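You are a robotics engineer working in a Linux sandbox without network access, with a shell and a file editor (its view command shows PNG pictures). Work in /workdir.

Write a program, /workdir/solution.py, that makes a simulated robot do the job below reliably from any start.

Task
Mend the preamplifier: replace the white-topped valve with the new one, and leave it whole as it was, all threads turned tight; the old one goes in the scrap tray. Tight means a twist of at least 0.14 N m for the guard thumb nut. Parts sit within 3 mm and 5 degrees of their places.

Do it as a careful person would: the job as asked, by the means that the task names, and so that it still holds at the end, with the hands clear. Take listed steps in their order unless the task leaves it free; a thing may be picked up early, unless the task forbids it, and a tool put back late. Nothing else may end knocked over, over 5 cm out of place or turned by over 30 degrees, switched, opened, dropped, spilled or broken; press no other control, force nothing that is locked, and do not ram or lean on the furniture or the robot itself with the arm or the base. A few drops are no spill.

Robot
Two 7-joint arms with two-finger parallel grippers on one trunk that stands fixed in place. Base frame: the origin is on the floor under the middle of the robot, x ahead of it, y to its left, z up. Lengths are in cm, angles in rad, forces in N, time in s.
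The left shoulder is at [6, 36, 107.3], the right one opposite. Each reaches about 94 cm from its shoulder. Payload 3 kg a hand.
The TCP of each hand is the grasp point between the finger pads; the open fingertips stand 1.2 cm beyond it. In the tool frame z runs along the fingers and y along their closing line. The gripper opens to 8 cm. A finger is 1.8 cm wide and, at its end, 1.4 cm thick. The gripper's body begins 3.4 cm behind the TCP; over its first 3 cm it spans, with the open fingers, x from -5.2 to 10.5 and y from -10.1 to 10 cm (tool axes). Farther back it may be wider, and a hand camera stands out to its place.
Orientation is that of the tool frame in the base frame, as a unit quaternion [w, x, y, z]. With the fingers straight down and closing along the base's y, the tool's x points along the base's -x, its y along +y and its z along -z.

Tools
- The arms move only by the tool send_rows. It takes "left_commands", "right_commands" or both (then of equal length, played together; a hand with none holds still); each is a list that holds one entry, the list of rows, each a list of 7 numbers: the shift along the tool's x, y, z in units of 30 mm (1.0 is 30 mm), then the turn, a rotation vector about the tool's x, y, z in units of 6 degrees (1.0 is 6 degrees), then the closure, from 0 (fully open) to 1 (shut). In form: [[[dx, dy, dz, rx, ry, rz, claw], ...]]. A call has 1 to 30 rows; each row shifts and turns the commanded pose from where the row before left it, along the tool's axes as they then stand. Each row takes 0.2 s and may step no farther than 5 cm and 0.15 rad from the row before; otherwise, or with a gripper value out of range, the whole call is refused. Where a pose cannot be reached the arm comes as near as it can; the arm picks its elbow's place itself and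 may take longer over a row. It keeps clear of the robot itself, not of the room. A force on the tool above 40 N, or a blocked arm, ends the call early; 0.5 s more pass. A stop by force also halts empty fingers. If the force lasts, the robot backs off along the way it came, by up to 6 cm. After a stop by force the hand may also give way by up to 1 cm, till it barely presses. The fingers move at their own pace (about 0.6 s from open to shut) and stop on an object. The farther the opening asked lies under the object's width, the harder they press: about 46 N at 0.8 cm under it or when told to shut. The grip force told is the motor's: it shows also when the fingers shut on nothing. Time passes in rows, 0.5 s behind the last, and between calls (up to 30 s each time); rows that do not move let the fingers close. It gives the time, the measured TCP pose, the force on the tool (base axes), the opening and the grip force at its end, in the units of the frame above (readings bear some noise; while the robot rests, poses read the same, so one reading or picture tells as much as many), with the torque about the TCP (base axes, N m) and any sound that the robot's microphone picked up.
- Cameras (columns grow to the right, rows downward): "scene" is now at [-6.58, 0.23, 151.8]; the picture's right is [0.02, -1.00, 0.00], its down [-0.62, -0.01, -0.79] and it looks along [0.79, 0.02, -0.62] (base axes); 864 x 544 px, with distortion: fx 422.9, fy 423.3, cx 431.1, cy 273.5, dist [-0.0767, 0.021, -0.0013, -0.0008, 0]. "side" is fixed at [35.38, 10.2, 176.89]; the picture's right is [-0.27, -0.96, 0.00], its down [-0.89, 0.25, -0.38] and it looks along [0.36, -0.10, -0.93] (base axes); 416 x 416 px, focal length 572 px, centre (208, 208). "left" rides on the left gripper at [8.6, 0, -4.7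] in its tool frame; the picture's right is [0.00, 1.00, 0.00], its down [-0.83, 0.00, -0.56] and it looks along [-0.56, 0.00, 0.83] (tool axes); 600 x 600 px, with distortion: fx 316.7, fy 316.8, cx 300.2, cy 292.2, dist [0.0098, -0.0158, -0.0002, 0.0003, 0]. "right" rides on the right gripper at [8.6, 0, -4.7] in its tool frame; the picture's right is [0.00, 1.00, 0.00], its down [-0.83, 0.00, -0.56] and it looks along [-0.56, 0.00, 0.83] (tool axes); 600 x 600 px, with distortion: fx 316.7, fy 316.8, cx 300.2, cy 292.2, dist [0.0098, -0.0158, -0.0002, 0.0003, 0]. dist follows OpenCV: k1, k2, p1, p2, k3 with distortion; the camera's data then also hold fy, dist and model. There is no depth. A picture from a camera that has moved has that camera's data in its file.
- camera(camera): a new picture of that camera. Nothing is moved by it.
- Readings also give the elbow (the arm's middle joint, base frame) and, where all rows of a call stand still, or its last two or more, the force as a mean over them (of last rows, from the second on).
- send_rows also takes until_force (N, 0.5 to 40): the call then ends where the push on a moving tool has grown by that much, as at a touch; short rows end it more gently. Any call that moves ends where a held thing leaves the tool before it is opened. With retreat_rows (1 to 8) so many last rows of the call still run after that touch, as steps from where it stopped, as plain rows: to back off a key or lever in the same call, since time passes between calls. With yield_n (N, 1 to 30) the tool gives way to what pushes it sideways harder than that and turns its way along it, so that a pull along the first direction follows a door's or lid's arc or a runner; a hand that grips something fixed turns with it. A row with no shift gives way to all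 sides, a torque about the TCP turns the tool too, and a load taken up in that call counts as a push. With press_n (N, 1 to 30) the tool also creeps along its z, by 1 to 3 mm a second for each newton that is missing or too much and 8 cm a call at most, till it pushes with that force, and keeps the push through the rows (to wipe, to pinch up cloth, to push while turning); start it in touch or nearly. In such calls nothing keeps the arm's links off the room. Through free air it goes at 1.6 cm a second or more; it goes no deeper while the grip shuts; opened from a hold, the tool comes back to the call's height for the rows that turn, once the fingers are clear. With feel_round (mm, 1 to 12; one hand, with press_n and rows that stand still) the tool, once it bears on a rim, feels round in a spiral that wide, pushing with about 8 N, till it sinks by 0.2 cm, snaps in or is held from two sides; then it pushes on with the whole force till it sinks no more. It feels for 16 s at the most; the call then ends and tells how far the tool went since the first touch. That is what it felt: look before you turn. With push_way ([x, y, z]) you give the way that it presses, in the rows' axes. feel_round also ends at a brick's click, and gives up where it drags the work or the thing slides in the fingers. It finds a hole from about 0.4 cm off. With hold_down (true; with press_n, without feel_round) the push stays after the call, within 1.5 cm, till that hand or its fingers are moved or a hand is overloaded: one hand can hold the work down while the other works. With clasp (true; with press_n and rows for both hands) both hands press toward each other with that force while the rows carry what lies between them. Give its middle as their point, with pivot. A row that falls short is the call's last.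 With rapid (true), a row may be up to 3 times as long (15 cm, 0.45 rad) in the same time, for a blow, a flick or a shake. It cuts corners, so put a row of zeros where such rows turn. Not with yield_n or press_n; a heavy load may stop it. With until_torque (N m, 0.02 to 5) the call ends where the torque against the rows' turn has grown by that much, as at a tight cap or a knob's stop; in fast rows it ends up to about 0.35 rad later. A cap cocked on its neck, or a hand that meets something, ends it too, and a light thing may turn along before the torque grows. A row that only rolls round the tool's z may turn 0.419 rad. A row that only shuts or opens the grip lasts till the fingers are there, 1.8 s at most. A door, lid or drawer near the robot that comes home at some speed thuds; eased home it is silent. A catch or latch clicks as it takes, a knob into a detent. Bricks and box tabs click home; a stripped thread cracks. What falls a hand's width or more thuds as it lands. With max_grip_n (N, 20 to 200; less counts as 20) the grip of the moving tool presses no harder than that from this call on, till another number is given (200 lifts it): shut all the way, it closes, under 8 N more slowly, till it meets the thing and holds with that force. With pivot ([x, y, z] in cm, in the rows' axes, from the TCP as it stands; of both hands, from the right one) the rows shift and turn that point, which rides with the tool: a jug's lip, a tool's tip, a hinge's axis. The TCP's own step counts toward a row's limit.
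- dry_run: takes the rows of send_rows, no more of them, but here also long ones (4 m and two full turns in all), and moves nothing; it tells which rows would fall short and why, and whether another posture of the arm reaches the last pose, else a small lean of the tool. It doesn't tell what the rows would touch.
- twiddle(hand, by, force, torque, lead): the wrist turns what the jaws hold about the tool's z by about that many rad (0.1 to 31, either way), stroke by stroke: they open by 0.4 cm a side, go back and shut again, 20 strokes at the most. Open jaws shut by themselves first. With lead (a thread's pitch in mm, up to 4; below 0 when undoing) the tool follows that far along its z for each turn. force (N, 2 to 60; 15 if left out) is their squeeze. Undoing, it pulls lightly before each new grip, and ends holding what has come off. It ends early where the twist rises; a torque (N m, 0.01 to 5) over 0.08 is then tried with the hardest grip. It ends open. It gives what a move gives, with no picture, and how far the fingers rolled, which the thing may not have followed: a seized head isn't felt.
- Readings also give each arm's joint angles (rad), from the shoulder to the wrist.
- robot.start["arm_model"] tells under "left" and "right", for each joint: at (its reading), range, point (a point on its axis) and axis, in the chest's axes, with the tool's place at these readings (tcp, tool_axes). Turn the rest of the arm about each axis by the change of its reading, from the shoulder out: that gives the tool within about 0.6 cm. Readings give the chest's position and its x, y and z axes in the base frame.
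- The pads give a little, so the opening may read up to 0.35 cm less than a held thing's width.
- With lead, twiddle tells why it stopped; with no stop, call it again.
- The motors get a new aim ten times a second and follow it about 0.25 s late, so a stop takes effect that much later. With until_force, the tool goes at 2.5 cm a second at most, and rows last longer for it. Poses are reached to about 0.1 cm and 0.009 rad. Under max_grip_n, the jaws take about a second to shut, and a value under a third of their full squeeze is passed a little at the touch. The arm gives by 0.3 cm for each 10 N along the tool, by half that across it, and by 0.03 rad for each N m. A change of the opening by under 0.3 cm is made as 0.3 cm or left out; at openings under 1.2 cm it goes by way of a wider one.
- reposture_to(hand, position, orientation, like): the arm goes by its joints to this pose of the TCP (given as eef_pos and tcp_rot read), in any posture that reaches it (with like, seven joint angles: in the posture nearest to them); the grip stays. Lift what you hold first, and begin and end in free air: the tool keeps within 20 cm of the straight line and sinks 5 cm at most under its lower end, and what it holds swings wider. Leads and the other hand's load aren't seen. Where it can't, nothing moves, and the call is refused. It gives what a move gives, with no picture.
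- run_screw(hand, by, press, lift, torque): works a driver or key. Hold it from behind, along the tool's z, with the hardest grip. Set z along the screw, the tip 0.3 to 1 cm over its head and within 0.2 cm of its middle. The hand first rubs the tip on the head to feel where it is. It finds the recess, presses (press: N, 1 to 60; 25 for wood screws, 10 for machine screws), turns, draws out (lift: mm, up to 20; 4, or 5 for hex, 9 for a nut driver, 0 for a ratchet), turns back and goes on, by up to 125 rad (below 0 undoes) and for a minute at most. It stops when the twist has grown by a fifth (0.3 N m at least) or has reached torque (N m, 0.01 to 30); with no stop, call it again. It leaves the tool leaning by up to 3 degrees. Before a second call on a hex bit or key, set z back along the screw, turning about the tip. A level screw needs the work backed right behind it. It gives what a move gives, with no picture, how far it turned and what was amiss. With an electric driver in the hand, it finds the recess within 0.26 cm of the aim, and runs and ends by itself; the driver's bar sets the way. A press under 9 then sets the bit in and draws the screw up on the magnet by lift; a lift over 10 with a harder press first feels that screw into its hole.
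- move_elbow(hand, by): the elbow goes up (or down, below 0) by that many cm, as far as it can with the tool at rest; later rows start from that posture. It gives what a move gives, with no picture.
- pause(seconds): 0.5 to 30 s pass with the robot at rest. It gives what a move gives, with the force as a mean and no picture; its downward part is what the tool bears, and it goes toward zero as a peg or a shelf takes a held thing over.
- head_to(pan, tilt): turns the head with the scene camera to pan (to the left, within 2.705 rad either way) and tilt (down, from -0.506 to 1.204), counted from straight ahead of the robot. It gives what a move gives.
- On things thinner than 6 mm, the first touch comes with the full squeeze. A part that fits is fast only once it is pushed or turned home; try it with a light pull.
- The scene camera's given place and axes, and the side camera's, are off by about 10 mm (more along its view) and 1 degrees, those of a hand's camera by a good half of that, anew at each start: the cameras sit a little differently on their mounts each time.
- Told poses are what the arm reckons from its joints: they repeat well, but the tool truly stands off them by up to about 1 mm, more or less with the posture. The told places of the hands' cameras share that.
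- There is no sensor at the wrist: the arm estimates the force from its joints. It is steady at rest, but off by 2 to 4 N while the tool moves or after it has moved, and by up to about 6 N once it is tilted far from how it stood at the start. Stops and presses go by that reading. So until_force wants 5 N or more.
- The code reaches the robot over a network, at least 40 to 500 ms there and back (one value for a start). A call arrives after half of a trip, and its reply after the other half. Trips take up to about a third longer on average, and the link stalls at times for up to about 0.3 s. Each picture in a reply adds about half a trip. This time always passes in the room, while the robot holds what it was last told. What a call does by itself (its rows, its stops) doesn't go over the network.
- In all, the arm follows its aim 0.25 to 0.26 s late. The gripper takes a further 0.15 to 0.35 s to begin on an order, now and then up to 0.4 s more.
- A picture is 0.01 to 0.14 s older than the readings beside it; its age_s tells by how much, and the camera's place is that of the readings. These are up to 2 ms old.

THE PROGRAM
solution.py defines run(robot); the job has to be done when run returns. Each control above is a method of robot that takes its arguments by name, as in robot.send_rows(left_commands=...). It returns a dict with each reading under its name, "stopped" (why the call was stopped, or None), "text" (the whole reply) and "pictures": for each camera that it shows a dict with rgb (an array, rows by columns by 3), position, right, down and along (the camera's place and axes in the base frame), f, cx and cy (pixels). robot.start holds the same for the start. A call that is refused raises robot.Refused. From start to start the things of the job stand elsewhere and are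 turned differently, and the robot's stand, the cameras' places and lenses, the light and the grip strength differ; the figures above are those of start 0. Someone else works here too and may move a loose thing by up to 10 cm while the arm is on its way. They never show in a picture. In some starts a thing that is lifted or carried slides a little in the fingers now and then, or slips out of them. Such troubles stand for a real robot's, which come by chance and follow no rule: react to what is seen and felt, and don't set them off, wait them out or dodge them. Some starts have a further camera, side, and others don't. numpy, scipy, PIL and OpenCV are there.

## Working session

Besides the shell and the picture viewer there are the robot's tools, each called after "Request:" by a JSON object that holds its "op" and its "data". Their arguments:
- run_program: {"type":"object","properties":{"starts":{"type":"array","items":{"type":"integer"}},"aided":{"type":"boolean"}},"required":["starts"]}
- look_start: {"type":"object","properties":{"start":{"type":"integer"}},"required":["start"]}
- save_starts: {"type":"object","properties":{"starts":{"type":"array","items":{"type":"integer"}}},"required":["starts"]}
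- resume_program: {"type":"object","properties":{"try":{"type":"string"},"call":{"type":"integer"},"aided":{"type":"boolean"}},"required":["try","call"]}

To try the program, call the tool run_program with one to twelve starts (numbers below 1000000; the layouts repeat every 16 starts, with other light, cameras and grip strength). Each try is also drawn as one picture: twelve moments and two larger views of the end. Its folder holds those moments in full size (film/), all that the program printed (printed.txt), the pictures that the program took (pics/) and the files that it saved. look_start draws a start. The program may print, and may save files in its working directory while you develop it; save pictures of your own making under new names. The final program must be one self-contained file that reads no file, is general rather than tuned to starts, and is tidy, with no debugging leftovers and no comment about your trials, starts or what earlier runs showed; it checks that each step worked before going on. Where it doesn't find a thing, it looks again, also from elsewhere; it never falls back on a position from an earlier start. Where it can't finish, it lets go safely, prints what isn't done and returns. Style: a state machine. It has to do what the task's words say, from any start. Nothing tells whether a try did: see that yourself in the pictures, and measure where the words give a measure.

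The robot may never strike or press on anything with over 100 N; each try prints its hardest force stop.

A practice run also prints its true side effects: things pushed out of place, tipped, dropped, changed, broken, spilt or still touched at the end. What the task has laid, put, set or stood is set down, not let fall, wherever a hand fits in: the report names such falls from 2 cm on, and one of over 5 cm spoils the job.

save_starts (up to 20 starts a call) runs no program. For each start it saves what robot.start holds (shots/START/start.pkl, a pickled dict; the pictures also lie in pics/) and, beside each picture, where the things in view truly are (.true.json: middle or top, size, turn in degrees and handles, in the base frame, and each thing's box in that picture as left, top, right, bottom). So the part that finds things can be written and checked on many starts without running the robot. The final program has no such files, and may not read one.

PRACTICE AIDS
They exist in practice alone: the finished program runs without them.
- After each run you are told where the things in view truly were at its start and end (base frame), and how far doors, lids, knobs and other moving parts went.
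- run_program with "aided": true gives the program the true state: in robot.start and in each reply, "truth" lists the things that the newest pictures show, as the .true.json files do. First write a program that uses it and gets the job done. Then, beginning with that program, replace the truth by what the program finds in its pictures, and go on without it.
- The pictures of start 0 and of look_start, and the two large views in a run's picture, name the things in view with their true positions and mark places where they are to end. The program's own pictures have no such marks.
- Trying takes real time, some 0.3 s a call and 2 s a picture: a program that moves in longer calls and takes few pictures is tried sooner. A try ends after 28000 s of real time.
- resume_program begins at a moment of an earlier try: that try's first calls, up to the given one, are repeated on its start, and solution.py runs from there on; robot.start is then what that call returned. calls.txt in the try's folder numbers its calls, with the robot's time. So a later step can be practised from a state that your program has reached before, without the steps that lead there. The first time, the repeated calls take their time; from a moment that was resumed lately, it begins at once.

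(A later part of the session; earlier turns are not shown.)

```bash
cd /workdir; cat src/60_job.py; cat dev/hooks.py
```

```text
# ---------------------------------------------------------------- the job


def crosswise(z, pitch, roll=0.0, yaw=0.0, aside=0.0, short=0.2, flip=0, cost=0.0, slack=0.8):
    """A grip from above across a lying valve, z along it.

    The hand leans to the pins by `pitch`; unless it is flipped round, its camera is on the dome's side.
    """
    T = frame((0, 0, z), EZ, -EY, EX) @ turn(EX, roll) @ turn(EY, pitch) @ turn(EZ, flip) @ shift(z=-short)
    return Grip(T, 3.0 if z < 4.3 else 2.75, cost, slack, turn(EZ, yaw) @ shift(y=aside))


def astride(z, pitch, roll, spin, cost=0.0):
    """The slightly parted fingertips set on a lying valve: one on either side of its top or, spun round, both along it."""
    over = np.sqrt((1.53 if z < 3.4 else 1.39) ** 2 - (0.7 * np.cos(np.radians(spin))) ** 2)
    T = crosswise(z, 0, roll, short=over).pose @ turn(EY, pitch) @ shift(0.9 * np.sign(pitch), 0, -1.2) @ turn(EZ, spin)
    return Grip(T, 1.4, cost + abs(roll) / 30 + abs(pitch) / 100)


NUT_GRIPS = from_above(1.6, 2.05)
PLATE_GRIPS = from_above(1.35, 4.36, (90, 270))
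SHIELD_GRIPS = from_above(6.2, 3.85) + from_above(7.5, 3.85, cost=0.6)
VALVE_GRIPS = from_above(6.1, 2.75, range(0, 360, 10))
VALVE_BY_TOP = from_above(6.1, 2.75, [180])[0]
VALVE_BY_BASE = Grip(frame((-0.5, 0, 2.4), -EZ, EY, EX), 3.08, 1.0)
VALVE_CROSSWISE = [crosswise(z, pitch, flip=flip, cost=cost + 0.1 * abs(z - 5.9) + 0.3 * (slack < 1), slack=slack)
                   for z in (5.3, 5.9, 6.7) for slack in (1.8, 0.8)
                   for pitch, flip, cost in ((-12, 0, 0.0), (0, 0, 0.1), (-46, 180, 0.4))]
VALVE_ANYHOW = [crosswise(z, pitch, flip=flip) for z in (2.4, 4.4, 6.2) for pitch in (-40, -20, 0, 20, 40) for flip in (0, 180)]
VALVE_ASTRIDE = ([astride(*row) for row in itertools.product((2.2, 4.4, 6.2), range(-48, 49, 12), (-12, 0, 12), (0, 180))]
                 + [astride(5.2, 0, roll, spin, 1.0) for roll in (-22, -11, 0, 11, 22) for spin in (90, 270)])

ON_STUD = Socket(0.6)
OVER_STUDS = Socket(2.1, (0, 0.7, -0.7, 1.4, -1.4))
OVER_VALVE = Socket(8.4)
INTO_SOCKET = Socket(1.4, (0, 14, -14))
INTO_HOLDER = Socket(1.4)
THREAD, PITCH_MM, TIGHT = 0.5, 0.8, 0.22


class State(Enum):
    SURVEY = "find the parts"
    STAND_VALVE = "stand the new valve in the holder"
    UNDO_NUTS = "undo the thumb nuts"
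    LIFT_PLATE = "take off the guard plate"
    LIFT_SHIELD = "take off the shield"
    SCRAP_VALVE = "put the old valve in the scrap tray"
    FIT_VALVE = "fit the new valve"
    FIT_SHIELD = "put the shield back"
    FIT_PLATE = "put the guard plate back"
    TIGHTEN_NUTS = "tighten the thumb nuts"
    INSPECT = "check the work"
    DONE = "done"


class Job(Worker):
    """The state machine. Each state's method does what is still missing of its step and names the next state."""

    def __init__(self, robot):
        self.amp, self.tray, self.holder = Part("preamplifier", AMP), Part("scrap tray", TRAY), Part("holder", HOLDER)
        self.new, self.old = Part("new valve", VALVE), Part("old valve", VALVE, self.amp, shift(z=4.6))
        self.shield = Part("shield", SHIELD, self.amp, shift(z=CHASSIS_TOP))
        self.plate = Part("guard plate", PLATE, self.amp, shift(z=13.42))
        self.nuts = [Part(f"{name} nut", NUT, self.amp, shift(0, y, 14.4)) for name, y in (("left", STUD_Y), ("right", -STUD_Y))]
        self.fast, self.refused = set(), robot.Refused
        super().__init__(robot, [self.amp, self.tray, self.holder, self.new, self.old, self.shield, self.plate, *self.nuts])

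    def run(self, state=State.SURVEY):
        visits, trouble = Counter(), None
        while state is not State.DONE:
            visits[state] += 1
            if visits[state] > 12:
                break
            try:
                if trouble:
                    self.recover(state, trouble)
                state, trouble = getattr(self, state.name.lower())(), None
            except (Trouble, self.refused) as error:
                print(f"Trying to {state.value}: {error}")
                trouble = error
        self.finish(state)

    def seats(self, part):
        """Where a part may come to sit when it falls straight down."""
        if part in self.nuts:
            return [(self.amp, raised(part.seat, THREAD))] if self.plate.parent is self.amp else []
        if part.kind is VALVE:
            taken = [valve.parent for valve in (self.old, self.new)]
            return [seat for seat in ((self.amp, self.old.seat), (self.holder, IN_HOLDER)) if seat[0] not in taken]
        return [(self.amp, part.seat)]

    def recover(self, state, trouble):
        """Gets the hands free and finds out where things are now."""
        for arm in self.arms:
            with suppress(Replan):
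                self.check_hold(arm)
            if not self.room.load(arm) and arm.claw == 1:
                arm.jaws(max(arm.gap + 1.8, 3.9))
        self.back_out()
        if state is State.SURVEY or isinstance(trouble, Replan) and not any(part.lost for part in self.room.parts):
            return
        self.try_each(self.put_in_seat, self.put_on_bench)
        fallen = [part for part in self.room.parts if part.lost and part.dropped]
        views = [view for part in fallen for view in self.look_below(part, self.seats(part))]
        self.holder.kind = FULL_HOLDER if self.riders(self.holder) else HOLDER
        self.take_stock(self.amp.pose[:3, 3], views)

    def try_each(self, *steps):
        for arm, step in itertools.product(self.arms, steps):
            with suppress(Trouble, self.refused):
                self.back_out()
                step(arm)
        self.back_out()

    def finish(self, state):
        """Sets down whatever is held, clears the hands and tells what is left to do."""
        with suppress(Trouble, self.refused):
            self.try_each(self.put_in_seat, self.put_on_bench, self.put_on_bench, self.lower_load, self.go_home)
        left = [step.value for step in itertools.dropwhile(lambda step: step is not state, State)][:-1]
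        print("Not done: " + "; ".join(left) if left else "The preamplifier is mended.")

    def put_in_seat(self, arm):
        """Stands a valve that is held by its top in the holder or the socket."""
        part = self.room.load(arm)
        upright = part and part.kind is VALVE and self.grips[part].pose[2, 2] < -0.99
        for base, local in self.seats(part)[::-1] if upright else ():
            goal = self.best_goal(part, all_round(base.pose @ local, 15 if base is self.holder else 360), 4)
            if base.known and goal is not None:
                return self.let_go(part, base, self.feel_in(part, base, inv(base.pose) @ goal, INTO_HOLDER), 5)

    def put_on_bench(self, arm):
        if self.room.load(arm):
            self.set_aside(self.room.load(arm))

    def lower_load(self, arm):
        part = self.room.load(arm)
        if part and self.room.inset(part.middle) > 2 and arm.feel(raised(arm.pose, self.room.height - arm.pose[2, 3]), 0.4):
            self.let_go(part, None, None, 6)

    # ------------------------------------------------------------ finding the parts

    def pair(self, arm, T):
        views = []
        for y in (-2.5, 2.5):
            self.travel(arm, T @ shift(y=y))
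            views.append(arm.picture())
        return views

    def find_amp(self):
        """Finds the bench and the preamplifier on it, roughly. Gives the arm that saw it and its pictures."""
        for arm, y in zip(self.arms * 2, (18, -12, 42, -40)):
            pair = self.pair(arm, pose((50, y, 120)) @ turn(EY, -15) @ DOWN)
            with suppress(Trouble):
                self.room.chart([pair], pair)
                if self.seek(pair, self.amp):
                    return arm, pair
        raise Trouble("the preamplifier is not in sight")

    def calibrate(self, views, spread):
        """Learns from views all round the preamplifier how their camera sits on the hand, and where that truly is."""
        camera = views[0].camera
        for _ in range(3):
            bodies = [part.body for part in (self.amp, *self.riders(self.amp))]
            move, support = fit(views, bodies, self.amp.pose, (0.6, 0.6, spread, 0, 0, 1.5), camera=camera)
            self.amp.pose = move @ self.amp.pose
            if support > 0.48:
                return
            camera.fix = np.eye(4)
        raise Trouble("the views of the preamplifier do not agree")

    def survey(self):
        for part in self.room.parts:
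            part.lost = part.parent is None
        first, pair = self.find_amp()
        pairs, rounds, heights = [pair], [], []
        for arm in (first, self.other(first)):
            aside = min(27, arm.side_room - 15.5 - arm.side * self.amp.pose[1, 3]) * arm.side
            pairs.append(self.pair(arm, pose(self.amp.pose[:3, 3] + (-9, aside, 29)) @ turn(EY, -10) @ DOWN))
            views = [view for pair in pairs for view in pair if view.camera is arm.camera]
            for yaw, tilt, roll, far in ((0, 25, 0, 23), (70, 0, 0, 18), (0, 0, -20, 23), (-70, 0, 0, 18), (-130, 0, 0, 23)):
                views.append(self.gaze(arm, carry(self.amp.pose, (1, 0, 9)), yaw * arm.side, far, tilt, roll * arm.side))
            rounds.append([view for view in views if view])
            self.calibrate(rounds[-1], 0.6)
            heights.append(self.amp.pose[2, 3])
        self.amp.local[2, 3] = np.mean(heights)
        for views in rounds[::-1]:
            self.calibrate(views, 0)
        views = rounds[0] + rounds[1]
        self.room.chart(pairs, views, np.mean(heights))
        self.take_stock(self.amp.pose[:3, 3], [pair[0] for pair in pairs[1:]] + views[5:9:2])
        self.need(*self.room.parts)
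        self.room.chart(pairs, views, np.mean(heights))
        return State.STAND_VALVE

    # ------------------------------------------------------------ the valves

    def set_aside(self, part):
        self.park(part, [(self.tray.middle, 15), (self.holder.middle, 9)])

    def hand_over(self, valve, grip):
        """Passes a valve from one hand to the other: one holds its top and the other its base."""
        giver, taker = valve.parent, self.other(valve.parent)
        upper = taker if grip is VALVE_BY_TOP else giver
        valve.pose = giver.pose @ inv(self.grips[valve].pose) if grip is VALVE_BY_TOP else valve.pose
        if grip is VALVE_BY_BASE:
            valve.local = valve.local @ turn(EZ, heading(inv(valve.local)[:3, 0]))
        places = lattice(np.arange(-16, 5, 4), np.arange(-28, 13, 4), (12, 18, 24)) + self.amp.pose[:3, 3]
        meetings = np.concatenate([pose(places) @ turn(EY, -lean) @ turn(EX, -tilt * upper.side) @ turn(EZ, 90 * upper.side)
                                   for lean in (0, 25) for tilt in (35, 50)])
        inset = self.room.inset(meetings[:, :3, 3])
        rating = np.clip(inset, -2, 3) / 4 - (meetings[:, 2, 3] - self.room.height) / 25
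        rating[gaps([(VALVE.shapes, np.eye(4))], meetings, self.room.obstacles(giver, self.arms))[0] < 3] = -np.inf
        for arm, T, gap in ((giver, inv(valve.local) @ shift(z=-6), grip.opening), (giver, inv(valve.local), giver.gap),
                            (taker, grip.pose @ shift(z=-7), grip.opening), (taker, grip.pose, grip.opening)):
            usable = rating > -np.inf
            if usable.any():
                rating[usable] += self.room.ease(arm, meetings[usable] @ T, gap, 0, [valve, *self.arms]) / 2
        if rating.max() == -np.inf:
            raise Trouble("the hands can't meet")
        self.travel(giver, meetings[rating.argmax()] @ inv(valve.local))
        taker.jaws(grip.opening)
        self.travel(taker, valve.pose @ grip.pose @ shift(z=-7), alone=False)
        self.look(giver)
        taker.settle(valve.pose @ grip.pose @ shift(z=-7))
        self.way_out = taker, taker.pose[:3, 3]
        taker.creep(valve.pose @ grip.pose)
        opening = self.grips[valve].opening
        self.close_on(taker, valve, grip)
        giver.jaws(opening)
        self.way_out = giver, carry(giver.pose, (0, 0, -6))
        self.back_out()
        self.look(taker)

    def into_holder(self, goals):
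        self.holder.kind = HOLDER
        goal = self.best_goal(self.new, goals, 4)
        if goal is None:
            self.set_aside(self.new)
            raise Replan("the holder can't be reached with that grip")
        goal = self.feel_in(self.new, self.holder, inv(self.holder.pose) @ goal, INTO_HOLDER)
        self.let_go(self.new, self.holder, goal, 5)
        self.holder.kind = FULL_HOLDER

    def any_grips(self, arm, valve):
        """Searches for the crosswise grips that keep farthest from what lies round a valve."""
        dice, grips = np.random.default_rng(0), []
        low, high = np.array([(1.6, -45, -20, -7, -0.4, 0.1), (6.9, 55, 20, 7, 0.4, 0.85)])
        for flip in (0, 180):
            tried = dice.uniform(low, high, (700, 6))
            for scatter in (0.1, 0.04, 0.02, 0.0):
                costs = np.abs(tried - (4.5, 0, 0, 0, 0, 0.2)) @ (0.02, 0.003, 0.01, 0.03, 0.6, 0.6)
                found = [crosswise(*row, flip, cost) for row, cost in zip(tried, costs)]
                hands = valve.pose @ np.array([grip.approach for grip in found])
                hand, fingers = np.minimum(*[self.room.clearance(arm, raised(hands, up), 3.7, spare=[valve, *self.arms]) for up in (0, 3)])
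                merit = np.minimum(np.minimum(hand - 0.4, fingers), 0.4) + 0.05 * np.minimum(hand, 2.5) - 0.1 * costs
                best = np.argsort(-merit + (arm.reach(hands, 3)[0] < 0.15))[:15]
                tried = np.clip(np.repeat(tried[best], 15, 0) + dice.normal(0, scatter, (225, 6)) * (high - low), low, high)
            grips += [found[k] for k in best]
        return grips

    def lay_handier(self, valve, ways):
        """Picks up an awkwardly lying valve anyhow and lays it down to suit one of the ways (an arm and its grips)."""
        arms = sorted(self.arms, key=lambda arm: np.linalg.norm(arm.shoulder - valve.middle))
        self.need(valve)
        if not any(self.take(valve, self.any_grips(arm, valve), arms=[arm], lifts=(3, 0)) for arm in arms):
            self.drag(valve, VALVE_ANYHOW, VALVE_ASTRIDE)
            return self.take_stock(self.amp.pose[:3, 3])
        self.park(valve, [(self.holder.middle, 9)], lambda goals: -np.abs(goals[:, 1, 2]) / 2 + np.max(
            [self.rate(arm, valve, goals, [grip], 4)[0] - grip.cost for arm, grips in ways for grip in grips], 0))

    def stand_valve(self):
        valve, seats = self.new, all_round(self.holder.pose @ IN_HOLDER)
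        if valve.parent in (self.holder, self.amp):
            return State.UNDO_NUTS
        self.need(valve, self.holder)
        placer = self.nearest_arm(self.holder.middle)
        fitting = self.rate(placer, valve, seats, VALVE_CROSSWISE, 4).max(1) > -np.inf
        ways = [(placer, list(itertools.compress(VALVE_CROSSWISE, fitting))), (self.other(placer), [VALVE_BY_BASE])]
        if valve.parent and not any(self.grips[valve] is grip for grip in (*VALVE_CROSSWISE, VALVE_BY_BASE, VALVE_BY_TOP)):
< truncated lines 280-367 >
...True
            sightings.append((angle, square, yaw))
            yaws[:0] = [angle] if abs(wrap(angle - yaw)) > 20 else [yaw - 22 * np.sign(wrap(yaw - angle) or 1)]
        return False

    def fit_valve(self):
        valve, seat = self.new, self.old.seat
        if valve in self.fast:
            return State.FIT_SHIELD
        if valve.parent is self.amp and not self.take(valve, VALVE_GRIPS):
            raise Trouble("the loose valve can't be reached")
        if valve.parent in self.arms:
            self.into_holder(all_round(self.holder.pose @ IN_HOLDER))
        if valve.parent is not self.holder:
            return State.STAND_VALVE
        found = self.find_stripe(self.nearest_arm(valve.middle))
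        if not (found and self.take(valve, VALVE_GRIPS, [self.amp.pose @ seat])):
            goals = [valve.pose @ turn(EZ, yaw) for yaw in (-135, -90, 90, 135, 180)]
            if not self.take(valve, VALVE_GRIPS, goals):
                raise Trouble("no grip suits the valve in the holder")
            self.into_holder(goals)
            return State.FIT_VALVE
        self.holder.kind = HOLDER
        goal = self.feel_in(valve, self.amp, seat, INTO_SOCKET)
        self.snap_home(valve, (27, 30))
        self.fast.add(valve)
        self.let_go(valve, self.amp, goal, 5)
        return State.FIT_SHIELD

    # ------------------------------------------------------------ the guard

    def is_aside(self, part):
        return part.parent is None and part.known and part.pose[2, 3] < self.room.height + 0.3

    def reach_for_nut(self, nut):
        choice = self.choose(nut, NUT_GRIPS, joint_room=1.5)
        if choice is None:
            raise Trouble(f"the {nut.name} can't be reached")
        self.reach_for(choice[0], nut, choice[1])
        return choice

    def undo_nuts(self):
        for nut in self.nuts:
            if nut.parent is self.amp:
                arm, grip = self.reach_for_nut(nut)
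                if not any("come off" in arm.twiddle(by=-12.5, force=20, torque=0.5, lead=-PITCH_MM)["text"] for _ in range(6)):
                    raise Trouble(f"the {nut.name} does not come off")
                nut.pose = arm.pose @ inv(grip.pose)
                self.close_on(arm, nut, grip)
                self.lift(arm, 3)
            self.take_off(nut, NUT_GRIPS, 3)
        return State.LIFT_PLATE

    def take_off(self, part, grips, lift):
        if not self.is_aside(part):
            if not self.take(part, grips, lifts=(lift, 0)):
                raise Trouble(f"the {part.name} can't be reached")
            self.set_aside(part)

    def lift_plate(self):
        self.take_off(self.plate, PLATE_GRIPS, 4)
        return State.LIFT_SHIELD

    def lift_shield(self):
        self.take_off(self.shield, SHIELD_GRIPS, 10)
        return State.SCRAP_VALVE

    def put_back(self, part, grips, seats, socket, joint_room=0.45):
        """Fetches a part and lowers it onto the first of the lists of seats that can be reached. It stays in the hand."""
        for locals_ in seats:
            goals = [self.amp.pose @ local for local in locals_]
            if self.take(part, grips, goals, lifts=(4, socket.depth + 2)):
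                goal = self.best_goal(part, goals, socket.depth + 2, 0.0, joint_room)
                if goal is not None:
                    return self.feel_in(part, self.amp, inv(self.amp.pose) @ goal, socket)
        raise Trouble(f"no grip suits the {part.name}")

    def fit_shield(self):
        shield = self.shield
        if shield not in self.fast:
            if shield.parent is self.amp:
                self.take(shield, SHIELD_GRIPS, lifts=(10, 0))
            goal = self.put_back(shield, SHIELD_GRIPS, ([shield.seat], all_round(shield.seat, 45)), OVER_VALVE)
            self.snap_home(shield, (18, 27, 30))
            self.fast.add(shield)
            self.let_go(shield, self.amp, goal, 4.5)
        return State.FIT_PLATE

    def fit_plate(self):
        plate = self.plate
        if plate.parent is not self.amp:
            goal = self.put_back(plate, PLATE_GRIPS, ([plate.seat], all_round(plate.seat, 180)), OVER_STUDS)
            self.let_go(plate, self.amp, goal, 4)
        return State.TIGHTEN_NUTS

    def proves_tight(self, arm):
        """Turns the nut between the fingers slowly with the hardest grip; a tight one resists almost at once."""
        arm.jaws(0)
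        stopped = arm.play(path(arm.pose, arm.pose @ turn(EZ, 22), degrees=0.8)[0], until_torque=TIGHT)
        arm.jaws(NUT_GRIPS[0].opening)
        return bool(stopped) and "torque" in stopped

    def tighten_nuts(self):
        for nut in self.nuts[::-1]:
            if nut in self.fast:
                continue
            if nut.parent is self.amp:
                arm = self.reach_for_nut(nut)[0]
            else:
                self.put_back(nut, NUT_GRIPS, [all_round(raised(nut.seat, THREAD), 30)], ON_STUD, 1.5)
                arm = nut.parent
                if self.has_slid(nut) > 0.3:
                    hand = nut.pose @ self.grips[nut].pose
                    arm.jaws(self.grips[nut].opening)
                    arm.move(hand)
            nut.attach(self.amp, self.amp.pose @ nut.seat)
            for done in range(6):
                reply = arm.twiddle(by=12.5 if done < 3 else 6, force=35, torque=TIGHT, lead=PITCH_MM)
                if (reply["stopped"] or done > 2) and self.proves_tight(arm):
                    break
            else:
                raise Trouble(f"the {nut.name} does not come tight")
            self.fast.add(nut)
            self.back_out()
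        return State.INSPECT

    def inspect(self):
        """Looks at the finished guard from two sides: each of its parts has to sit as low as it did."""
        arm = self.nearest_arm(self.amp.middle)
        views = list(filter(None, [self.gaze(arm, carry(self.amp.pose, (0, 0, 13)), yaw, 17, 20) for yaw in (-25, 25)]))
        for view in views[-1:]:
            self.review(arm, self.amp, view)
        for part in (self.plate, *self.nuts) if views else ():
            move, support = fit(views, [part.body], part.pose, (0.1, 0.1, 0.3, 0, 0, 0), self.room.bodies([part]))
            self.seen(part, move, support)
            if support < 0.3 or move[2, 3] > 0.35:
                self.fast.discard(part)
                print(f"The {part.name} does not look seated.")
                return State.TIGHTEN_NUTS
        return State.DONE

    def seen(self, part, move, support):
        pass


def run(robot):
    Job(robot).run()


# ======== dev hooks: logging against the truth, state dumps for resuming
import os, pickle, time, traceback, glob, json
np.set_printoptions(suppress=True, precision=2, linewidth=200)
_log = open("log.txt", "w", buffering=1)
_J, _N, _CPU = [None], [0], [time.process_time()]
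TRUE = {"guard plate": ("guard plate", .49), "shield": ("valve shield", 4.33), "left nut": ("guard thumb nut", .75), "right nut": ("guard thumb nut", .75),
        "new valve": ("valve", 4.1), "old valve": ("white-topped valve", 4.1), "holder": ("valve holder", 1.), "scrap tray": ("scrap tray", 1.2)}
def log(*a):
    t = _J[0].arms[0].readings["time_s"] if _J[0] else 0
    print(f"[{_N[0]} {t:.0f}s]", *a, file=_log)
def terr(part, T=None, frame_=None):
    if part.name not in TRUE: return ""
    name, z = TRUE[part.name]; T = part.pose if T is None else T; c = carry(T, (0, 0, z))
    ts = [t for t in _J[0].arms[0].readings.get("truth", []) if t["name"] == name and "centre" in t]
    if not ts: return ""
    t = min(ts, key=lambda t: np.linalg.norm(t["centre"] - c)); e = c - t["centre"]
    return f"ERR {e if frame_ is None else e @ frame_[:3, :3]} yaw {heading(T[:3, 0]):.1f}/{t['yaw']} tilt {between(T[:3, 2], EZ):.1f}/{t['tilt']}"
def wrap_(cls, name, after=None, before=None):
    f = getattr(cls, name)
    def g(self, *a, **k):
        if before: before(self, *a, **k)
        r = f(self, *a, **k)
        if after: after(self, r, *a, **k)
        return r
    setattr(cls, name, g)
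def _call(self, r, tool, **k):
    _N[0] += 1
    extra = [l[:200] for l in r["text"].split("\n") if l.strip() and not l.startswith(("stops so far", "left_", "right_", "chest", "head", "time_s", "truth", "left joints", "right joints"))]
    if tool == "camera": extra = []
    if tool == "twiddle" or "until_torque" in k: extra.append(f"STOPPED={r['stopped']}")
    extra = [e.split("; the commanded")[0].replace("the force on the tool changed by as much as was asked", "TOUCH").replace(f" ({self.name} hand)", "") for e in extra]
    if any(w in e for e in extra for w in ("leant", "blocked", "heard", "left the tool")): log("  NOTE", *extra)
    opts = {a: b for a, b in k.items() if not a.endswith("commands") and a not in ("hand", "camera", "position", "orientation", "like")}
    rows = k.get(self.name + "_commands", [[]])[0]
    cpu = time.process_time() - _CPU[0]; _CPU[0] += cpu
    log(f"    {self.name[0]} {tool} {len(rows) or ''} {opts or ''} p={self.pose[:3, 3]} yaw={heading(-self.pose[:3, 0]):.1f} lean={between(self.pose[:3, 2], -EZ):.1f} F={self.reading('ft_force')} Mz={self.reading('moment')[2]:.2f} gap={self.gap} q={self.reading('joint angles')} cpu={cpu:.1f}", *extra)
wrap_(Arm, "call", _call)
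def _pre(s, poses, **o): s._pred = s.trace(poses, s.reading("joint angles"))[0] if len(poses) > 7 and not o else None
def _post(s, r, poses, **o):
    if s._pred is not None and not r:
        q = s.reading("joint angles"); e = s.chain.forward(np.array([q, s._pred]))[1][:, 3, 1]
        if np.abs(q - s._pred).max() > 0.25 or abs(e[0] - e[1]) > 2 or s.side * e[0] > s.elbow_room + 1: log(f"  PRED {s.name} dq={q - s._pred} elbow {e} room {s.elbow_room:.0f}")
wrap_(Arm, "play", _post, _pre)
wrap_(Worker, "measure", lambda s, r, views, part, *a, **k: log(f"  measure {part.name} sup={r[1]:.2f} d={r[0][:3, 3] - part.pose[:3, 3]} at {r[0][:3, 3]} {heading(r[0][:3, 0]):.2f}", terr(part, r[0])))
wrap_(Worker, "confirm", lambda s, r, views, part, *a, **k: r is False and log(f"  NOT CONFIRMED {part.name}"))
wrap_(Worker, "seek", lambda s, r, views, part, *a, **k: log(f"  seek {part.name} {r}", *((part.pose[:3, 3], terr(part)) if r else ())))
wrap_(Worker, "slide", lambda s, r, arm, part, view: log(f"  {'SLIDE' if r.any() else 'hold'} {part.name} move={r} belief", terr(part, None, arm.pose)))
wrap_(Worker, "sink", lambda s, r, part, goal, w: log(f"  sink {part.name} {r} off={(part.pose[:3, 3] - goal[:3, 3])} yaw={heading((inv(goal) @ part.pose)[:3, 0]):.2f}"))
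wrap_(Worker, "vantage", lambda s, r, arm, part: apart(r, arm.pose)[0] > 0.1 and log(f"  vantage {part.name} {(r[:3, 3] - arm.pose[:3, 3])}"))
wrap_(Room, "wriggle", lambda s, r, arm: log(f"  WRIGGLE {arm.name} {apart(arm.pose, r[-1])}"))
wrap_(Arm, "press", lambda s, r, force, rows, **o: o and log(f"  felt round {s.readings['text'].split('first touch: ')[-1][:22].split(chr(10))[0]}"))
wrap_(Worker, "choose", lambda s, r, part, *a, **k: log(f"  choose {part.name}", r and (r[0].name, r[1].pose[:3, 3], r[1].pose[:3, 2])))
wrap_(Worker, "let_go", before=lambda s, part, parent, T, lift: log(f"  let go {part.name} {part.pose[:3, 3]}", None if T is None else T[:3, 3]))
wrap_(Job, "calibrate", lambda s, r, views, sp: log(f"  calibrated n={len(views)} amp {s.amp.pose[:3, 3]} {heading(s.amp.pose[:3, 0]):.2f} fix {views[0].camera.fix[:3, 3]} {np.degrees(rotvec(views[0].camera.fix))}", terr(s.shield)))
wrap_(Job, "find_stripe", lambda s, r, arm: log(f"  stripe {r}", terr(s.new)))
wrap_(Job, "recover", before=lambda s, state, trouble: log(f"TROUBLE {state.name}: {trouble}"))
wrap_(Job, "seen", before=lambda s, part, move, sup: log(f"  inspect {part.name} sup={sup:.2f} move={move[:3, 3]}"))
wrap_(Job, "proves_tight", lambda s, r, arm: log(f"  proves_tight {r}"))
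wrap_(Job, "tray_is_filled", lambda s, r: log(f"  tray filled {r}"))
wrap_(Worker, "look_below", lambda s, r, part, seats: log(f"  look_below {part.name} -> {part.parent and part.parent.name}", [(t["centre"], t["yaw"], t["tilt"]) for t in s.arms[0].readings.get("truth", []) if t["name"] == TRUE[part.name][0]]))
_stripe = stripe
def stripe(view, T, others):
    r = _stripe(view, T, others); log(f"  stripe? cam yaw {heading(-view.hand[:3, 0]):.0f}", r[0] and f"{wrap(r[0] + heading(T[:3, 0]) - 180):.1f} facing {r[1]:.2f}"); return r
KINDS = {k: v for k, v in globals().items() if isinstance(v, Kind)}
GRIPS_ = lambda: {f"{k}": v for k, v in globals().items() if isinstance(v, Grip)}
def dump(s, state, **more):
    ref = lambda p: None if p is None else p.name
    parts = [s.amp, s.tray, s.holder, s.new, s.old, s.shield, s.plate, *s.nuts]
    d = dict(state=state, parts={p.name: (ref(p.parent), p.local, p.lost, [k for k, v in KINDS.items() if v is p.kind][0], p in s.room.parts, p in s.fast, p.dropped) for p in parts},
             room=(s.room.height, s.room.corners, s.room.wood, s.room.clutter), cams=[(a.camera.fix, a.camera.wood, a.claw) for a in s.arms], model=s.arms[0].readings["arm_model"],
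             grips={p.name: tuple(g) for p, g in s.grips.items()}, call=_N[0])
    if more: d.update(more); d["room"] = (*d["room"][:2], d["room"][2].astype(np.float32), d["room"][3].astype(np.float32))
    pickle.dump(d, open(f"{'view' if more else 'state'}_{_N[0]:04d}.pkl", "wb"))
def _pic(arm, v):
    p = dict(arm.readings["pictures"][arm.name]); p["rgb"] = cv2.imencode(".png", np.ascontiguousarray(p["rgb"]))[1]
    dump(_J[0], "", pic=p, arm=arm.name, readings={k: v for k, v in arm.readings.items() if k != "pictures"})
wrap_(Arm, "picture", _pic)
for st in list(State)[:-1]:
    wrap_(Job, st.name.lower(), before=lambda s, st=st: (log(f"STATE {st.name}"), dump(s, st.name)))
def restore(robot, d):
    j = Job(robot); parts = {p.name: p for p in j.room.parts}; things = {**parts, **{a.name: a for a in j.arms}, None: None}
    for n, (parent, local, lost, kind, there, tight, *dropped) in d["parts"].items():
        p = parts[n]; p.parent, p.local, p.lost, p.kind = things[parent], local, lost, KINDS[kind]
        if not there: j.room.parts.remove(p)
        if tight: j.fast.add(p)
        p.dropped = any(dropped)
    j.room.height, j.room.corners, j.room.wood, j.room.clutter = d["room"]
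    for arm in j.arms: arm.elbow_room = max(abs(arm.shoulder[1]) + 9, (arm.side * j.room.corners[:, 1]).max() - 9.5)
    for a, c in zip(j.arms, d["cams"]): a.camera.fix, a.camera.wood, a.claw = c
    j.grips = {parts[n]: next((v for v in GRIPS_().values() if np.allclose(v.pose, g[0])), Grip(*g)) for n, g in d["grips"].items()}
    return j
def run(robot):
    try:
        if "arm_model" not in robot.start or robot.start["time_s"] > 1:
            d = pickle.load(open(open("/workdir/dev/resume.txt").read().strip(), "rb"))
            robot.start["arm_model"] = d["model"]; _N[0] = d["call"]
            _J[0] = restore(robot, d); _J[0].run(State[d["state"]])
        else:
            _J[0] = Job(robot); _J[0].run()
    except Exception:
        traceback.print_exc(file=_log); raise
```

```bash
cd /workdir; sed -n 275,372p src/60_job.py; cat dev/off.py; cat dev/plan.py; cat dev/sub.py dev/lg.sh dev/build.sh
```

```text
        self.need(valve, self.holder)
        placer = self.nearest_arm(self.holder.middle)
        fitting = self.rate(placer, valve, seats, VALVE_CROSSWISE, 4).max(1) > -np.inf
        ways = [(placer, list(itertools.compress(VALVE_CROSSWISE, fitting))), (self.other(placer), [VALVE_BY_BASE])]
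        if valve.parent and not any(self.grips[valve] is grip for grip in (*VALVE_CROSSWISE, VALVE_BY_BASE, VALVE_BY_TOP)):
            self.lay_handier(valve, ways)
        if not any(self.take(valve, grips, seats if arm is placer else (), [arm]) for arm, grips in ways):
            self.lay_handier(valve, ways)
            return State.STAND_VALVE
        if self.has_slid(valve) > 0.7 and self.grips[valve] is not VALVE_BY_TOP:
            self.lay_handier(valve, ways)
            return State.STAND_VALVE
        if self.grips[valve] is VALVE_BY_BASE:
            self.hand_over(valve, VALVE_BY_TOP)
        self.into_holder(all_round(self.holder.pose @ IN_HOLDER))
        return State.UNDO_NUTS

    def scrap_valve(self):
        valve, taker = self.old, self.nearest_arm(self.tray.middle)
        if valve.parent is self.tray or valve.lost:
            if self.tray_is_filled():
                valve.attach(self.tray)
                self.room.parts[:] = [part for part in self.room.parts if part is not valve]
                return State.FIT_VALVE
            self.drop(valve)
            self.room.parts[:] = dict.fromkeys([*self.room.parts, valve])
            raise Trouble("the old valve is not in the tray")
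        self.need(self.tray)
        if not (self.take(valve, VALVE_GRIPS, arms=[self.other(taker)], lifts=(5, 0)) if valve.parent
                else self.take(valve, [VALVE_BY_BASE])):
            raise Trouble("no grip suits the old valve")
        if self.grips[valve] is not VALVE_BY_BASE:
            self.hand_over(valve, VALVE_BY_BASE)
        arm, goal = valve.parent, self.place_in_tray(valve)
        if goal is None:
            raise Trouble("the tray can't be reached")
        local = inv(self.tray.pose) @ goal
        self.travel(arm, raised(goal @ inv(valve.local), 5))
        self.review(arm, self.tray)
        arm.settle(raised(self.tray.pose @ local @ inv(valve.local), 5))
        self.way_out = arm, arm.pose[:3, 3]
        arm.creep(self.tray.pose @ local @ inv(valve.local))
        self.let_go(valve, self.tray, None, 8)
        self.room.parts.remove(valve)
        return State.SCRAP_VALVE

    def place_in_tray(self, valve):
        """The lowest pose within the tray's walls at which the fingers can open over its rim."""
        low, high = np.array([(-1.3, -0.9, 2.9, -30, -10, -30), (1.3, 0.9, 5.2, 30, 25, 30)])
        rows = np.vstack([[(0, 0, z, 0, dip, 0) for z in np.arange(3.0, 4.0, 0.1) for dip in (4, 8, 12)],
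                          np.random.default_rng(0).uniform(low, high, (2500, 6))])
        places = np.array([shift(x, y, z) @ turn(EZ, yaw) @ turn(EY, 90 + dip) @ turn(EZ, roll) @ shift(z=-4.1)
                           for x, y, z, yaw, dip, roll in rows])
        P = places[:, :3, :3] @ VALVE.skin.T + places[:, :3, 3:]
        fingers = carry(inv(valve.local), skin(finger_shapes(VALVE_BY_BASE.opening), 9))
        inside = ((np.abs(P[:, :2]).max(2) < TRAY_INSIDE[:2] - 0.35).all(1) & (P[:, 2].min(1) > TRAY_INSIDE[2] + 0.5)
                  & ((places[:, 2, :3] @ fingers.T).min(1) + places[:, 2, 3] > TRAY_RIM + 0.35))
        costs = (np.abs(rows - (0, 0, 0, 0, 12, 0)) @ (0.1, 0.3, 2.0, 0.01, 0.03, 0.01))[inside]
        goals = np.concatenate([self.tray.pose @ turn(EZ, yaw) @ places[inside] for yaw in (0, 180)])
        return self.best_goal(valve, goals, 4, np.tile(costs, 2))

    def tray_is_filled(self):
        """Whether something covers a good part of the tray's red floor."""
        arm = self.nearest_arm(self.tray.middle)
        for yaw in (0, 50 * arm.side):
            view = self.gaze(arm, self.tray.middle, yaw, 20)
            if view:
                self.review(arm, self.tray, view)
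                floor = carry(self.tray.pose, lattice(np.linspace(-5, 5, 21), np.linspace(-2.5, 2.5, 11), [2.0]))
                if view.tint("red", floor[view.shows(floor)]).mean() < 0.87:
                    return True
        return False

    def find_stripe(self, arm):
        """Looks round the valve in the holder till two views agree on its stripe, and turns its model's -x side to that."""
        valve, yaws, sightings = self.new, [yaw * arm.side for yaw in (0, 75, -75, -135, 130, 35, -40)], []
        for _ in range(12):
            view = yaws and self.gaze(arm, carry(valve.pose, (0, 0, 3)), yaws.pop(0), 17)
            if not view:
                continue
            T, support = self.measure([self.review(arm, self.holder, view)], valve, 0.1)
            if support > 0.25:
                valve.pose = T
            angle, square = stripe(view, valve.pose, self.room.bodies([valve]))
            if angle is None:
                continue
            angle, yaw = angle + heading(valve.pose[:3, 0]) - 180, heading(-arm.pose[:3, 0])
            agreeing = [(a, s) for a, s, y in sightings if abs(wrap(a - angle)) < 14 and abs(wrap(y - yaw)) > 12]
            if agreeing:
                weights = np.array([(s - 0.4) ** 3 for _, s in [(angle, square), *agreeing]])
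                angle += weights @ [0, *(wrap(a - angle) for a, _ in agreeing)] / weights.sum()
                valve.pose = valve.pose @ turn(EZ, angle - heading(valve.pose[:3, 0]))
                return True
            sightings.append((angle, square, yaw))
            yaws[:0] = [angle] if abs(wrap(angle - yaw)) > 20 else [yaw - 22 * np.sign(wrap(yaw - angle) or 1)]
        return False

    def fit_valve(self):
"""offline harness: exec sources + hooks' restore with a fake robot"""
import glob, pickle, os, sys
_src = "".join(open(f).read() for f in sorted(glob.glob("/workdir/src/*.py")))
exec(compile(_src, "/tmp/_src.py", "exec")); open("/tmp/_src.py", "w").write(_src)
np.set_printoptions(suppress=True, precision=2, linewidth=200)
KINDS = {k: v for k, v in globals().items() if isinstance(v, Kind)}
GRIPS_ = lambda: {f"{k}": v for k, v in globals().items() if isinstance(v, Grip)}
_h = open("/workdir/dev/hooks.py").read()
exec(_h[_h.index("def restore("):_h.index("def run(robot)")])
class Fake:
    class Refused(Exception): pass
    def __init__(s, n): s.start = pickle.load(open(f"/workdir/shots/{n % 16}/start.pkl", "rb"))
def load(path, n=None):
    n = int(path.split("start")[1].split("/")[0]) if n is None else n
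    j = restore(Fake(n), pickle.load(open(path, "rb")))
    for a in j.arms: put(a, a.home, a.home_joints)
    return j
def put(a, T, q):
    x, y, z, w = Rotation.from_matrix(T[:3, :3]).as_quat()
    a.readings.update({f"{a.name}_eef_pos": T[:3, 3], f"{a.name}_tcp_rot": [w, x, y, z], f"{a.name}_joint angles": q})
def why(j, arm, poses, gap, lift, spare=()):
    poses = np.array(poses)
    d = np.linalg.norm(poses[:, :3, 3] - 21 * poses[:, :3, 2] - arm.shoulder, axis=1)
    hand, fingers = j.room.clearance(arm, poses, gap, spare=spare)
    up = j.room.clearance(arm, raised(poses, lift), gap, spare=spare)[0]
    room, fore = arm.reach(poses, lift)
    print(np.column_stack([d, hand, fingers, up, room, j.room.forearm_room(arm, fore)]))
def top(j, out="/tmp/top.png", extra=()):
    im = np.full((900, 1500, 3), 255, np.uint8); f = lambda P: np.stack([750 - P[:, 1] * 10, 900 - (P[:, 0] - 35) * 10], 1).astype(int)
    for u, v in f(j.room.wood): cv2.circle(im, (u, v), 2, (200, 220, 235), -1)
    cv2.rectangle(im, *f(j.room.corners).tolist(), (0, 0, 0))
    for (u, v), z in sorted(zip(f(j.room.clutter).tolist(), j.room.clutter[:, 2]), key=lambda t: -t[1]): cv2.circle(im, (u, v), 2, (int(min(255, (z - 80) * 8)), 0, int(max(0, 255 - (z - 80) * 8))), -1)
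    for p in [p for p in j.room.parts if p.placed]:
        for u, v in f(carry(p.pose, p.kind.skin)): cv2.circle(im, (u, v), 1, (0, 150, 0), -1)
    for P in extra:
        for u, v in f(P): cv2.circle(im, (u, v), 1, (255, 160, 0), -1)
    cv2.imwrite(out, im)
def at(run, call, masked=True):
    """job and view at a picture of a run"""
    path = glob.glob(f"/workdir/runs/{run}*/view_{call:04d}.pkl")[0]; d = pickle.load(open(path, "rb")); j = load(path)
    j.arms[0].readings.update(d["readings"]); arm = j.arms[d["arm"] == "right"]
    v = View({**d["pic"], "rgb": cv2.imdecode(d["pic"]["rgb"], 1)}, arm.camera, arm.pose, arm.gap)
    v.masks.append(j.other(arm).body)
    if masked: v.masks += [p.body for p in j.room.parts if p.parent in j.arms]
    if j.room.corners is not None: v.sort_colours(j.room.wood, j.room.bodies())
    return j, arm, v
def calls(run): return sorted(int(f[-8:-4]) for f in glob.glob(f"/workdir/runs/{run}*/view_*.pkl"))
exec(open("/workdir/dev/ds.py").read())
def logged(run, call):
    """job at the last state dump up to a call, arms as the log has them"""
    import re
    d = glob.glob(f"/workdir/runs/{run}*")[0]
    f = max((f for f in glob.glob(d + "/state_*") + glob.glob(d + "/view_*") if int(f[-8:-4]) <= call), key=lambda f: (int(f[-8:-4]), "state" in f)); j = load(f)
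    for l in open(d + "/log.txt"):
        m = re.match(r"\[(\d+) \d+s\]     ([lr]) .* p=\[(.*?)\].* gap=(\S+) q=\[(.*?)\]", l)
        if m and int(m[1]) <= call:
            a = j.arms[m[2] == "r"]; q = np.array(m[5].split(), float); T = a.chain.forward(q[None])[0][0]; T[:3, 3] = np.array(m[3].split(), float)
            put(a, T, q); a.readings[f"{a.name}_finger_gap"] = float(m[4])
    return j
"""kinematic rehearsal of the whole job: plan.py LAYOUTS [seed] [v]"""
exec(open("/workdir/dev/off.py").read())
import time, io, contextlib, traceback
J = [None]; NOTE = []; V = "v" in sys.argv; T_ = [0.0]; RNG = [np.random.default_rng(0)]
def play(self, poses, **o):
    j = J[0]; poses = list(poses)
    keep, self.elbow_room = self.elbow_room, self.elbow_room + 3
    q, room, fore, halts = self.trace(poses, self.reading("joint angles"))
    self.elbow_room = keep
    if halts: NOTE.append('ELBOWOUT')
    if room.min() < 0.02: NOTE.append(f"JOINT {self.name} {room.min():.2f} {q} at {poses[-1][:3, 3]}")
    load = j.room.load(self)
    c = j.room.clearance(self, np.array(poses), self.gap)[0].min()
    if c < 0.25: NOTE.append(f"CLOSE {self.name} {c:.2f} at {poses[-1][:3, 3]}")
    put(self, poses[-1], q); T_[0] += 0.2 * len(poses) + 0.7
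    self.readings["text"] = "snap"
    if V: print("   ", self.name, len(poses), poses[-1][:3, 3], f"yaw {heading(-poses[-1][:3, 0]):.0f} lean {between(poses[-1][:3, 2], -EZ):.0f} room {room.min():.2f} clear {c:.1f}")
Arm.play = play
def call(self, tool, **k):
    if tool == "reposture_to": put(self, self.home, self.home_joints); NOTE.append("repost")
    if tool == "move_elbow": put(self, self.pose, self.chain.elbow_up(self.reading("joint angles")[None])[0]); NOTE.append("elb")
    return {"text": "come off torque asked", "stopped": "x" if tool == "twiddle" else None}
Arm.call = call
def jaws(self, gap):
    self.claw = float(np.clip(1 - gap / 8, 0, 1)); self.readings[f"{self.name}_finger_gap"] = gap or W[0]
Arm.jaws = jaws; W = [2.0]
_c = Worker.close_on
def close_on(self, arm, part, grip): W[0] = grip.width; _c(self, arm, part, grip)
Worker.close_on = close_on
def feel(self, goal, cm=0.2):
    load = J[0].room.load(self)
    if cm <= 0.2 and load: goal = raised(goal, 0.55)
    self.play(path(self.pose, goal, cm=cm)[0]); return False
Arm.feel = feel
class Blind:
    tints = {"wood": None}
    def shows(s, P, b=()): return np.zeros(len(P), bool)
Worker.look = lambda s, arm: Blind()
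Worker.review = lambda s, arm, wanted=None, view=None: Blind()
Worker.seek = lambda s, *a: True
Job.tray_is_filled = lambda s: True
Job.proves_tight = lambda s, arm: True
Worker.check_hold = lambda s, arm, view=None: None
Worker.take_stock = lambda s, *a: None
Worker.measure = lambda s, views, part, *a, **k: (part.pose, 0.7)
def find_stripe(s, arm):
    for yaw in (0, 75, -75, -135, 130):
        if s.gaze(arm, carry(s.new.pose, (0, 0, 3)), yaw, 17) is None: NOTE.append(f"nogaze{yaw}")
    if not getattr(s, "rolled", 0): s.new.pose = s.new.pose @ turn(EZ, RNG[0].uniform(0, 360)); s.rolled = 1
    return True
Job.find_stripe = find_stripe
_v = Worker.vantage
def vantage(s, arm, part):
    r = _v(s, arm, part); T = arm.pose
    if apart(r, T)[0] > 0.1: NOTE.append(f"V{part.name[0]}{(r[:3, 3] - T[:3, 3]).round().astype(int).tolist()}".replace(" ", ""))
    return r
Worker.vantage = vantage
_w = Room.wriggle
Room.wriggle = lambda s, arm: (NOTE.append("WRIGGLE"), _w(s, arm))[1]
if hasattr(Job, "inspect"): Job.inspect = lambda s: State.DONE
_lg = Worker.let_go
def let_go(s, part, parent, T, lift):
    NOTE.append(f"{part.parent.name[0]}:{part.name.split()[0]}" + (f"@{(part.middle - s.amp.pose[:3, 3])[:2].round().astype(int).tolist()}".replace(" ", "") if parent is None else ""))
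    _lg(s, part, parent, T, lift)
Worker.let_go = let_go
_dr = Worker.drag
def drag(s, part, *x): a = part.middle; _dr(s, part, *x); part.lost = False; NOTE.append(f'DRAG{(part.middle - a)[:2]}')
Worker.drag = drag
def jostle(j, part, rng):
    for _ in range(200):
        a, r = rng.uniform(0, 6.28), rng.uniform(3, 10); T = shift(r * np.cos(a), r * np.sin(a)) @ part.pose; P = carry(T, part.kind.skin)
        if j.room.inset(P).min() > 1 and KDTree(j.room.obstacles(j.arms[0], [part, *j.arms])).query(P)[0].min() > 1.5 and min(np.linalg.norm((T[:3, 3] - a.shoulder)[:2]) for a in j.arms) < 80:
            part.pose = T; return
if __name__ == "__main__":
  seed = int(sys.argv[2]) if len(sys.argv) > 2 and sys.argv[2].isdigit() else 0
  for n in eval(sys.argv[1]):
    J[0] = j = load(f"/workdir/dev/st/{n}.pkl", n); NOTE.clear(); T_[0] = 0; t = time.process_time(); RNG[0] = rng = np.random.default_rng(seed * 100 + n)
    if seed:
        for p in (j.new, j.holder, j.tray): jostle(j, p, rng)
    out = io.StringIO()
    with contextlib.redirect_stdout(sys.stdout if V else out):
        try: j.run(State.STAND_VALVE)
        except Exception: traceback.print_exc(file=sys.stdout)
    lines = Counter(l for l in out.getvalue().split("\n") if l and "mended" not in l)
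    print(n, f"cpu {time.process_time() - t:.0f} t {T_[0]:.0f}", " ".join(NOTE)[:420], "".join(f"\n      {c}x {l[:150]}" for l, c in lines.items()), flush=True)
def sub(p, a, b, n=1):
    p = "/workdir/src/" + [f for f in __import__("os").listdir("/workdir/src") if f.startswith(str(p))][0] if "/" not in str(p) else p
    s = open(p).read(); assert s.count(a) >= 1, (p, a); open(p, "w").write(s.replace(a, b) if n == 0 else s.replace(a, b, n))
def span(p, a, b, new):
    p = "/workdir/src/" + [f for f in __import__("os").listdir("/workdir/src") if f.startswith(str(p))][0] if "/" not in str(p) else p
    s = open(p).read(); i = s.index(a); k = s.index(b, i) if b else len(s); open(p, "w").write(s[:i] + new + s[k:])
#!/bin/bash
# lg.sh RUN [from_call] [to_call] [v|q|s]: compact log (s = only states, troubles, probes, notes)
for f in $(ls -d /workdir/runs/$1*); do
awk -v a=${2:-0} -v b=${3:-99999} '{n=$1; gsub(/\[/,"",n); if ($1 !~ /^\[/ || (n+0>=a && n+0<=b)) print}' $f/log.txt | if [ "$4" = v ]; then grep -v " camera  \| measure \| hold " | sed -E 's/ q=\[[^]]*\]//; s/ cpu=0\.[0-9]//; s/send_rows/rows/; s/  +/ /g'; elif [ "$4" = q ]; then cat; elif [ "$4" = s ]; then grep -v "^\[[0-9]* [0-9]*s\]     [lr] \| measure \| hold \| choose " | sed -E 's/  +/ /g'; else grep -v "^\[[0-9]* [0-9]*s\]     [lr] " | sed -E 's/  +/ /g; s/ at \[[^]]*\] [-0-9.]*//'; fi | cut -c1-${W:-210}; done
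#!/bin/bash
# build.sh [dev]: concatenates src into solution.py; with "dev" appends the logging hooks
cd /workdir; cat src/*.py > solution.py
if [ "$1" = dev ]; then cat dev/hooks.py >> solution.py; fi
python -m py_compile solution.py
```

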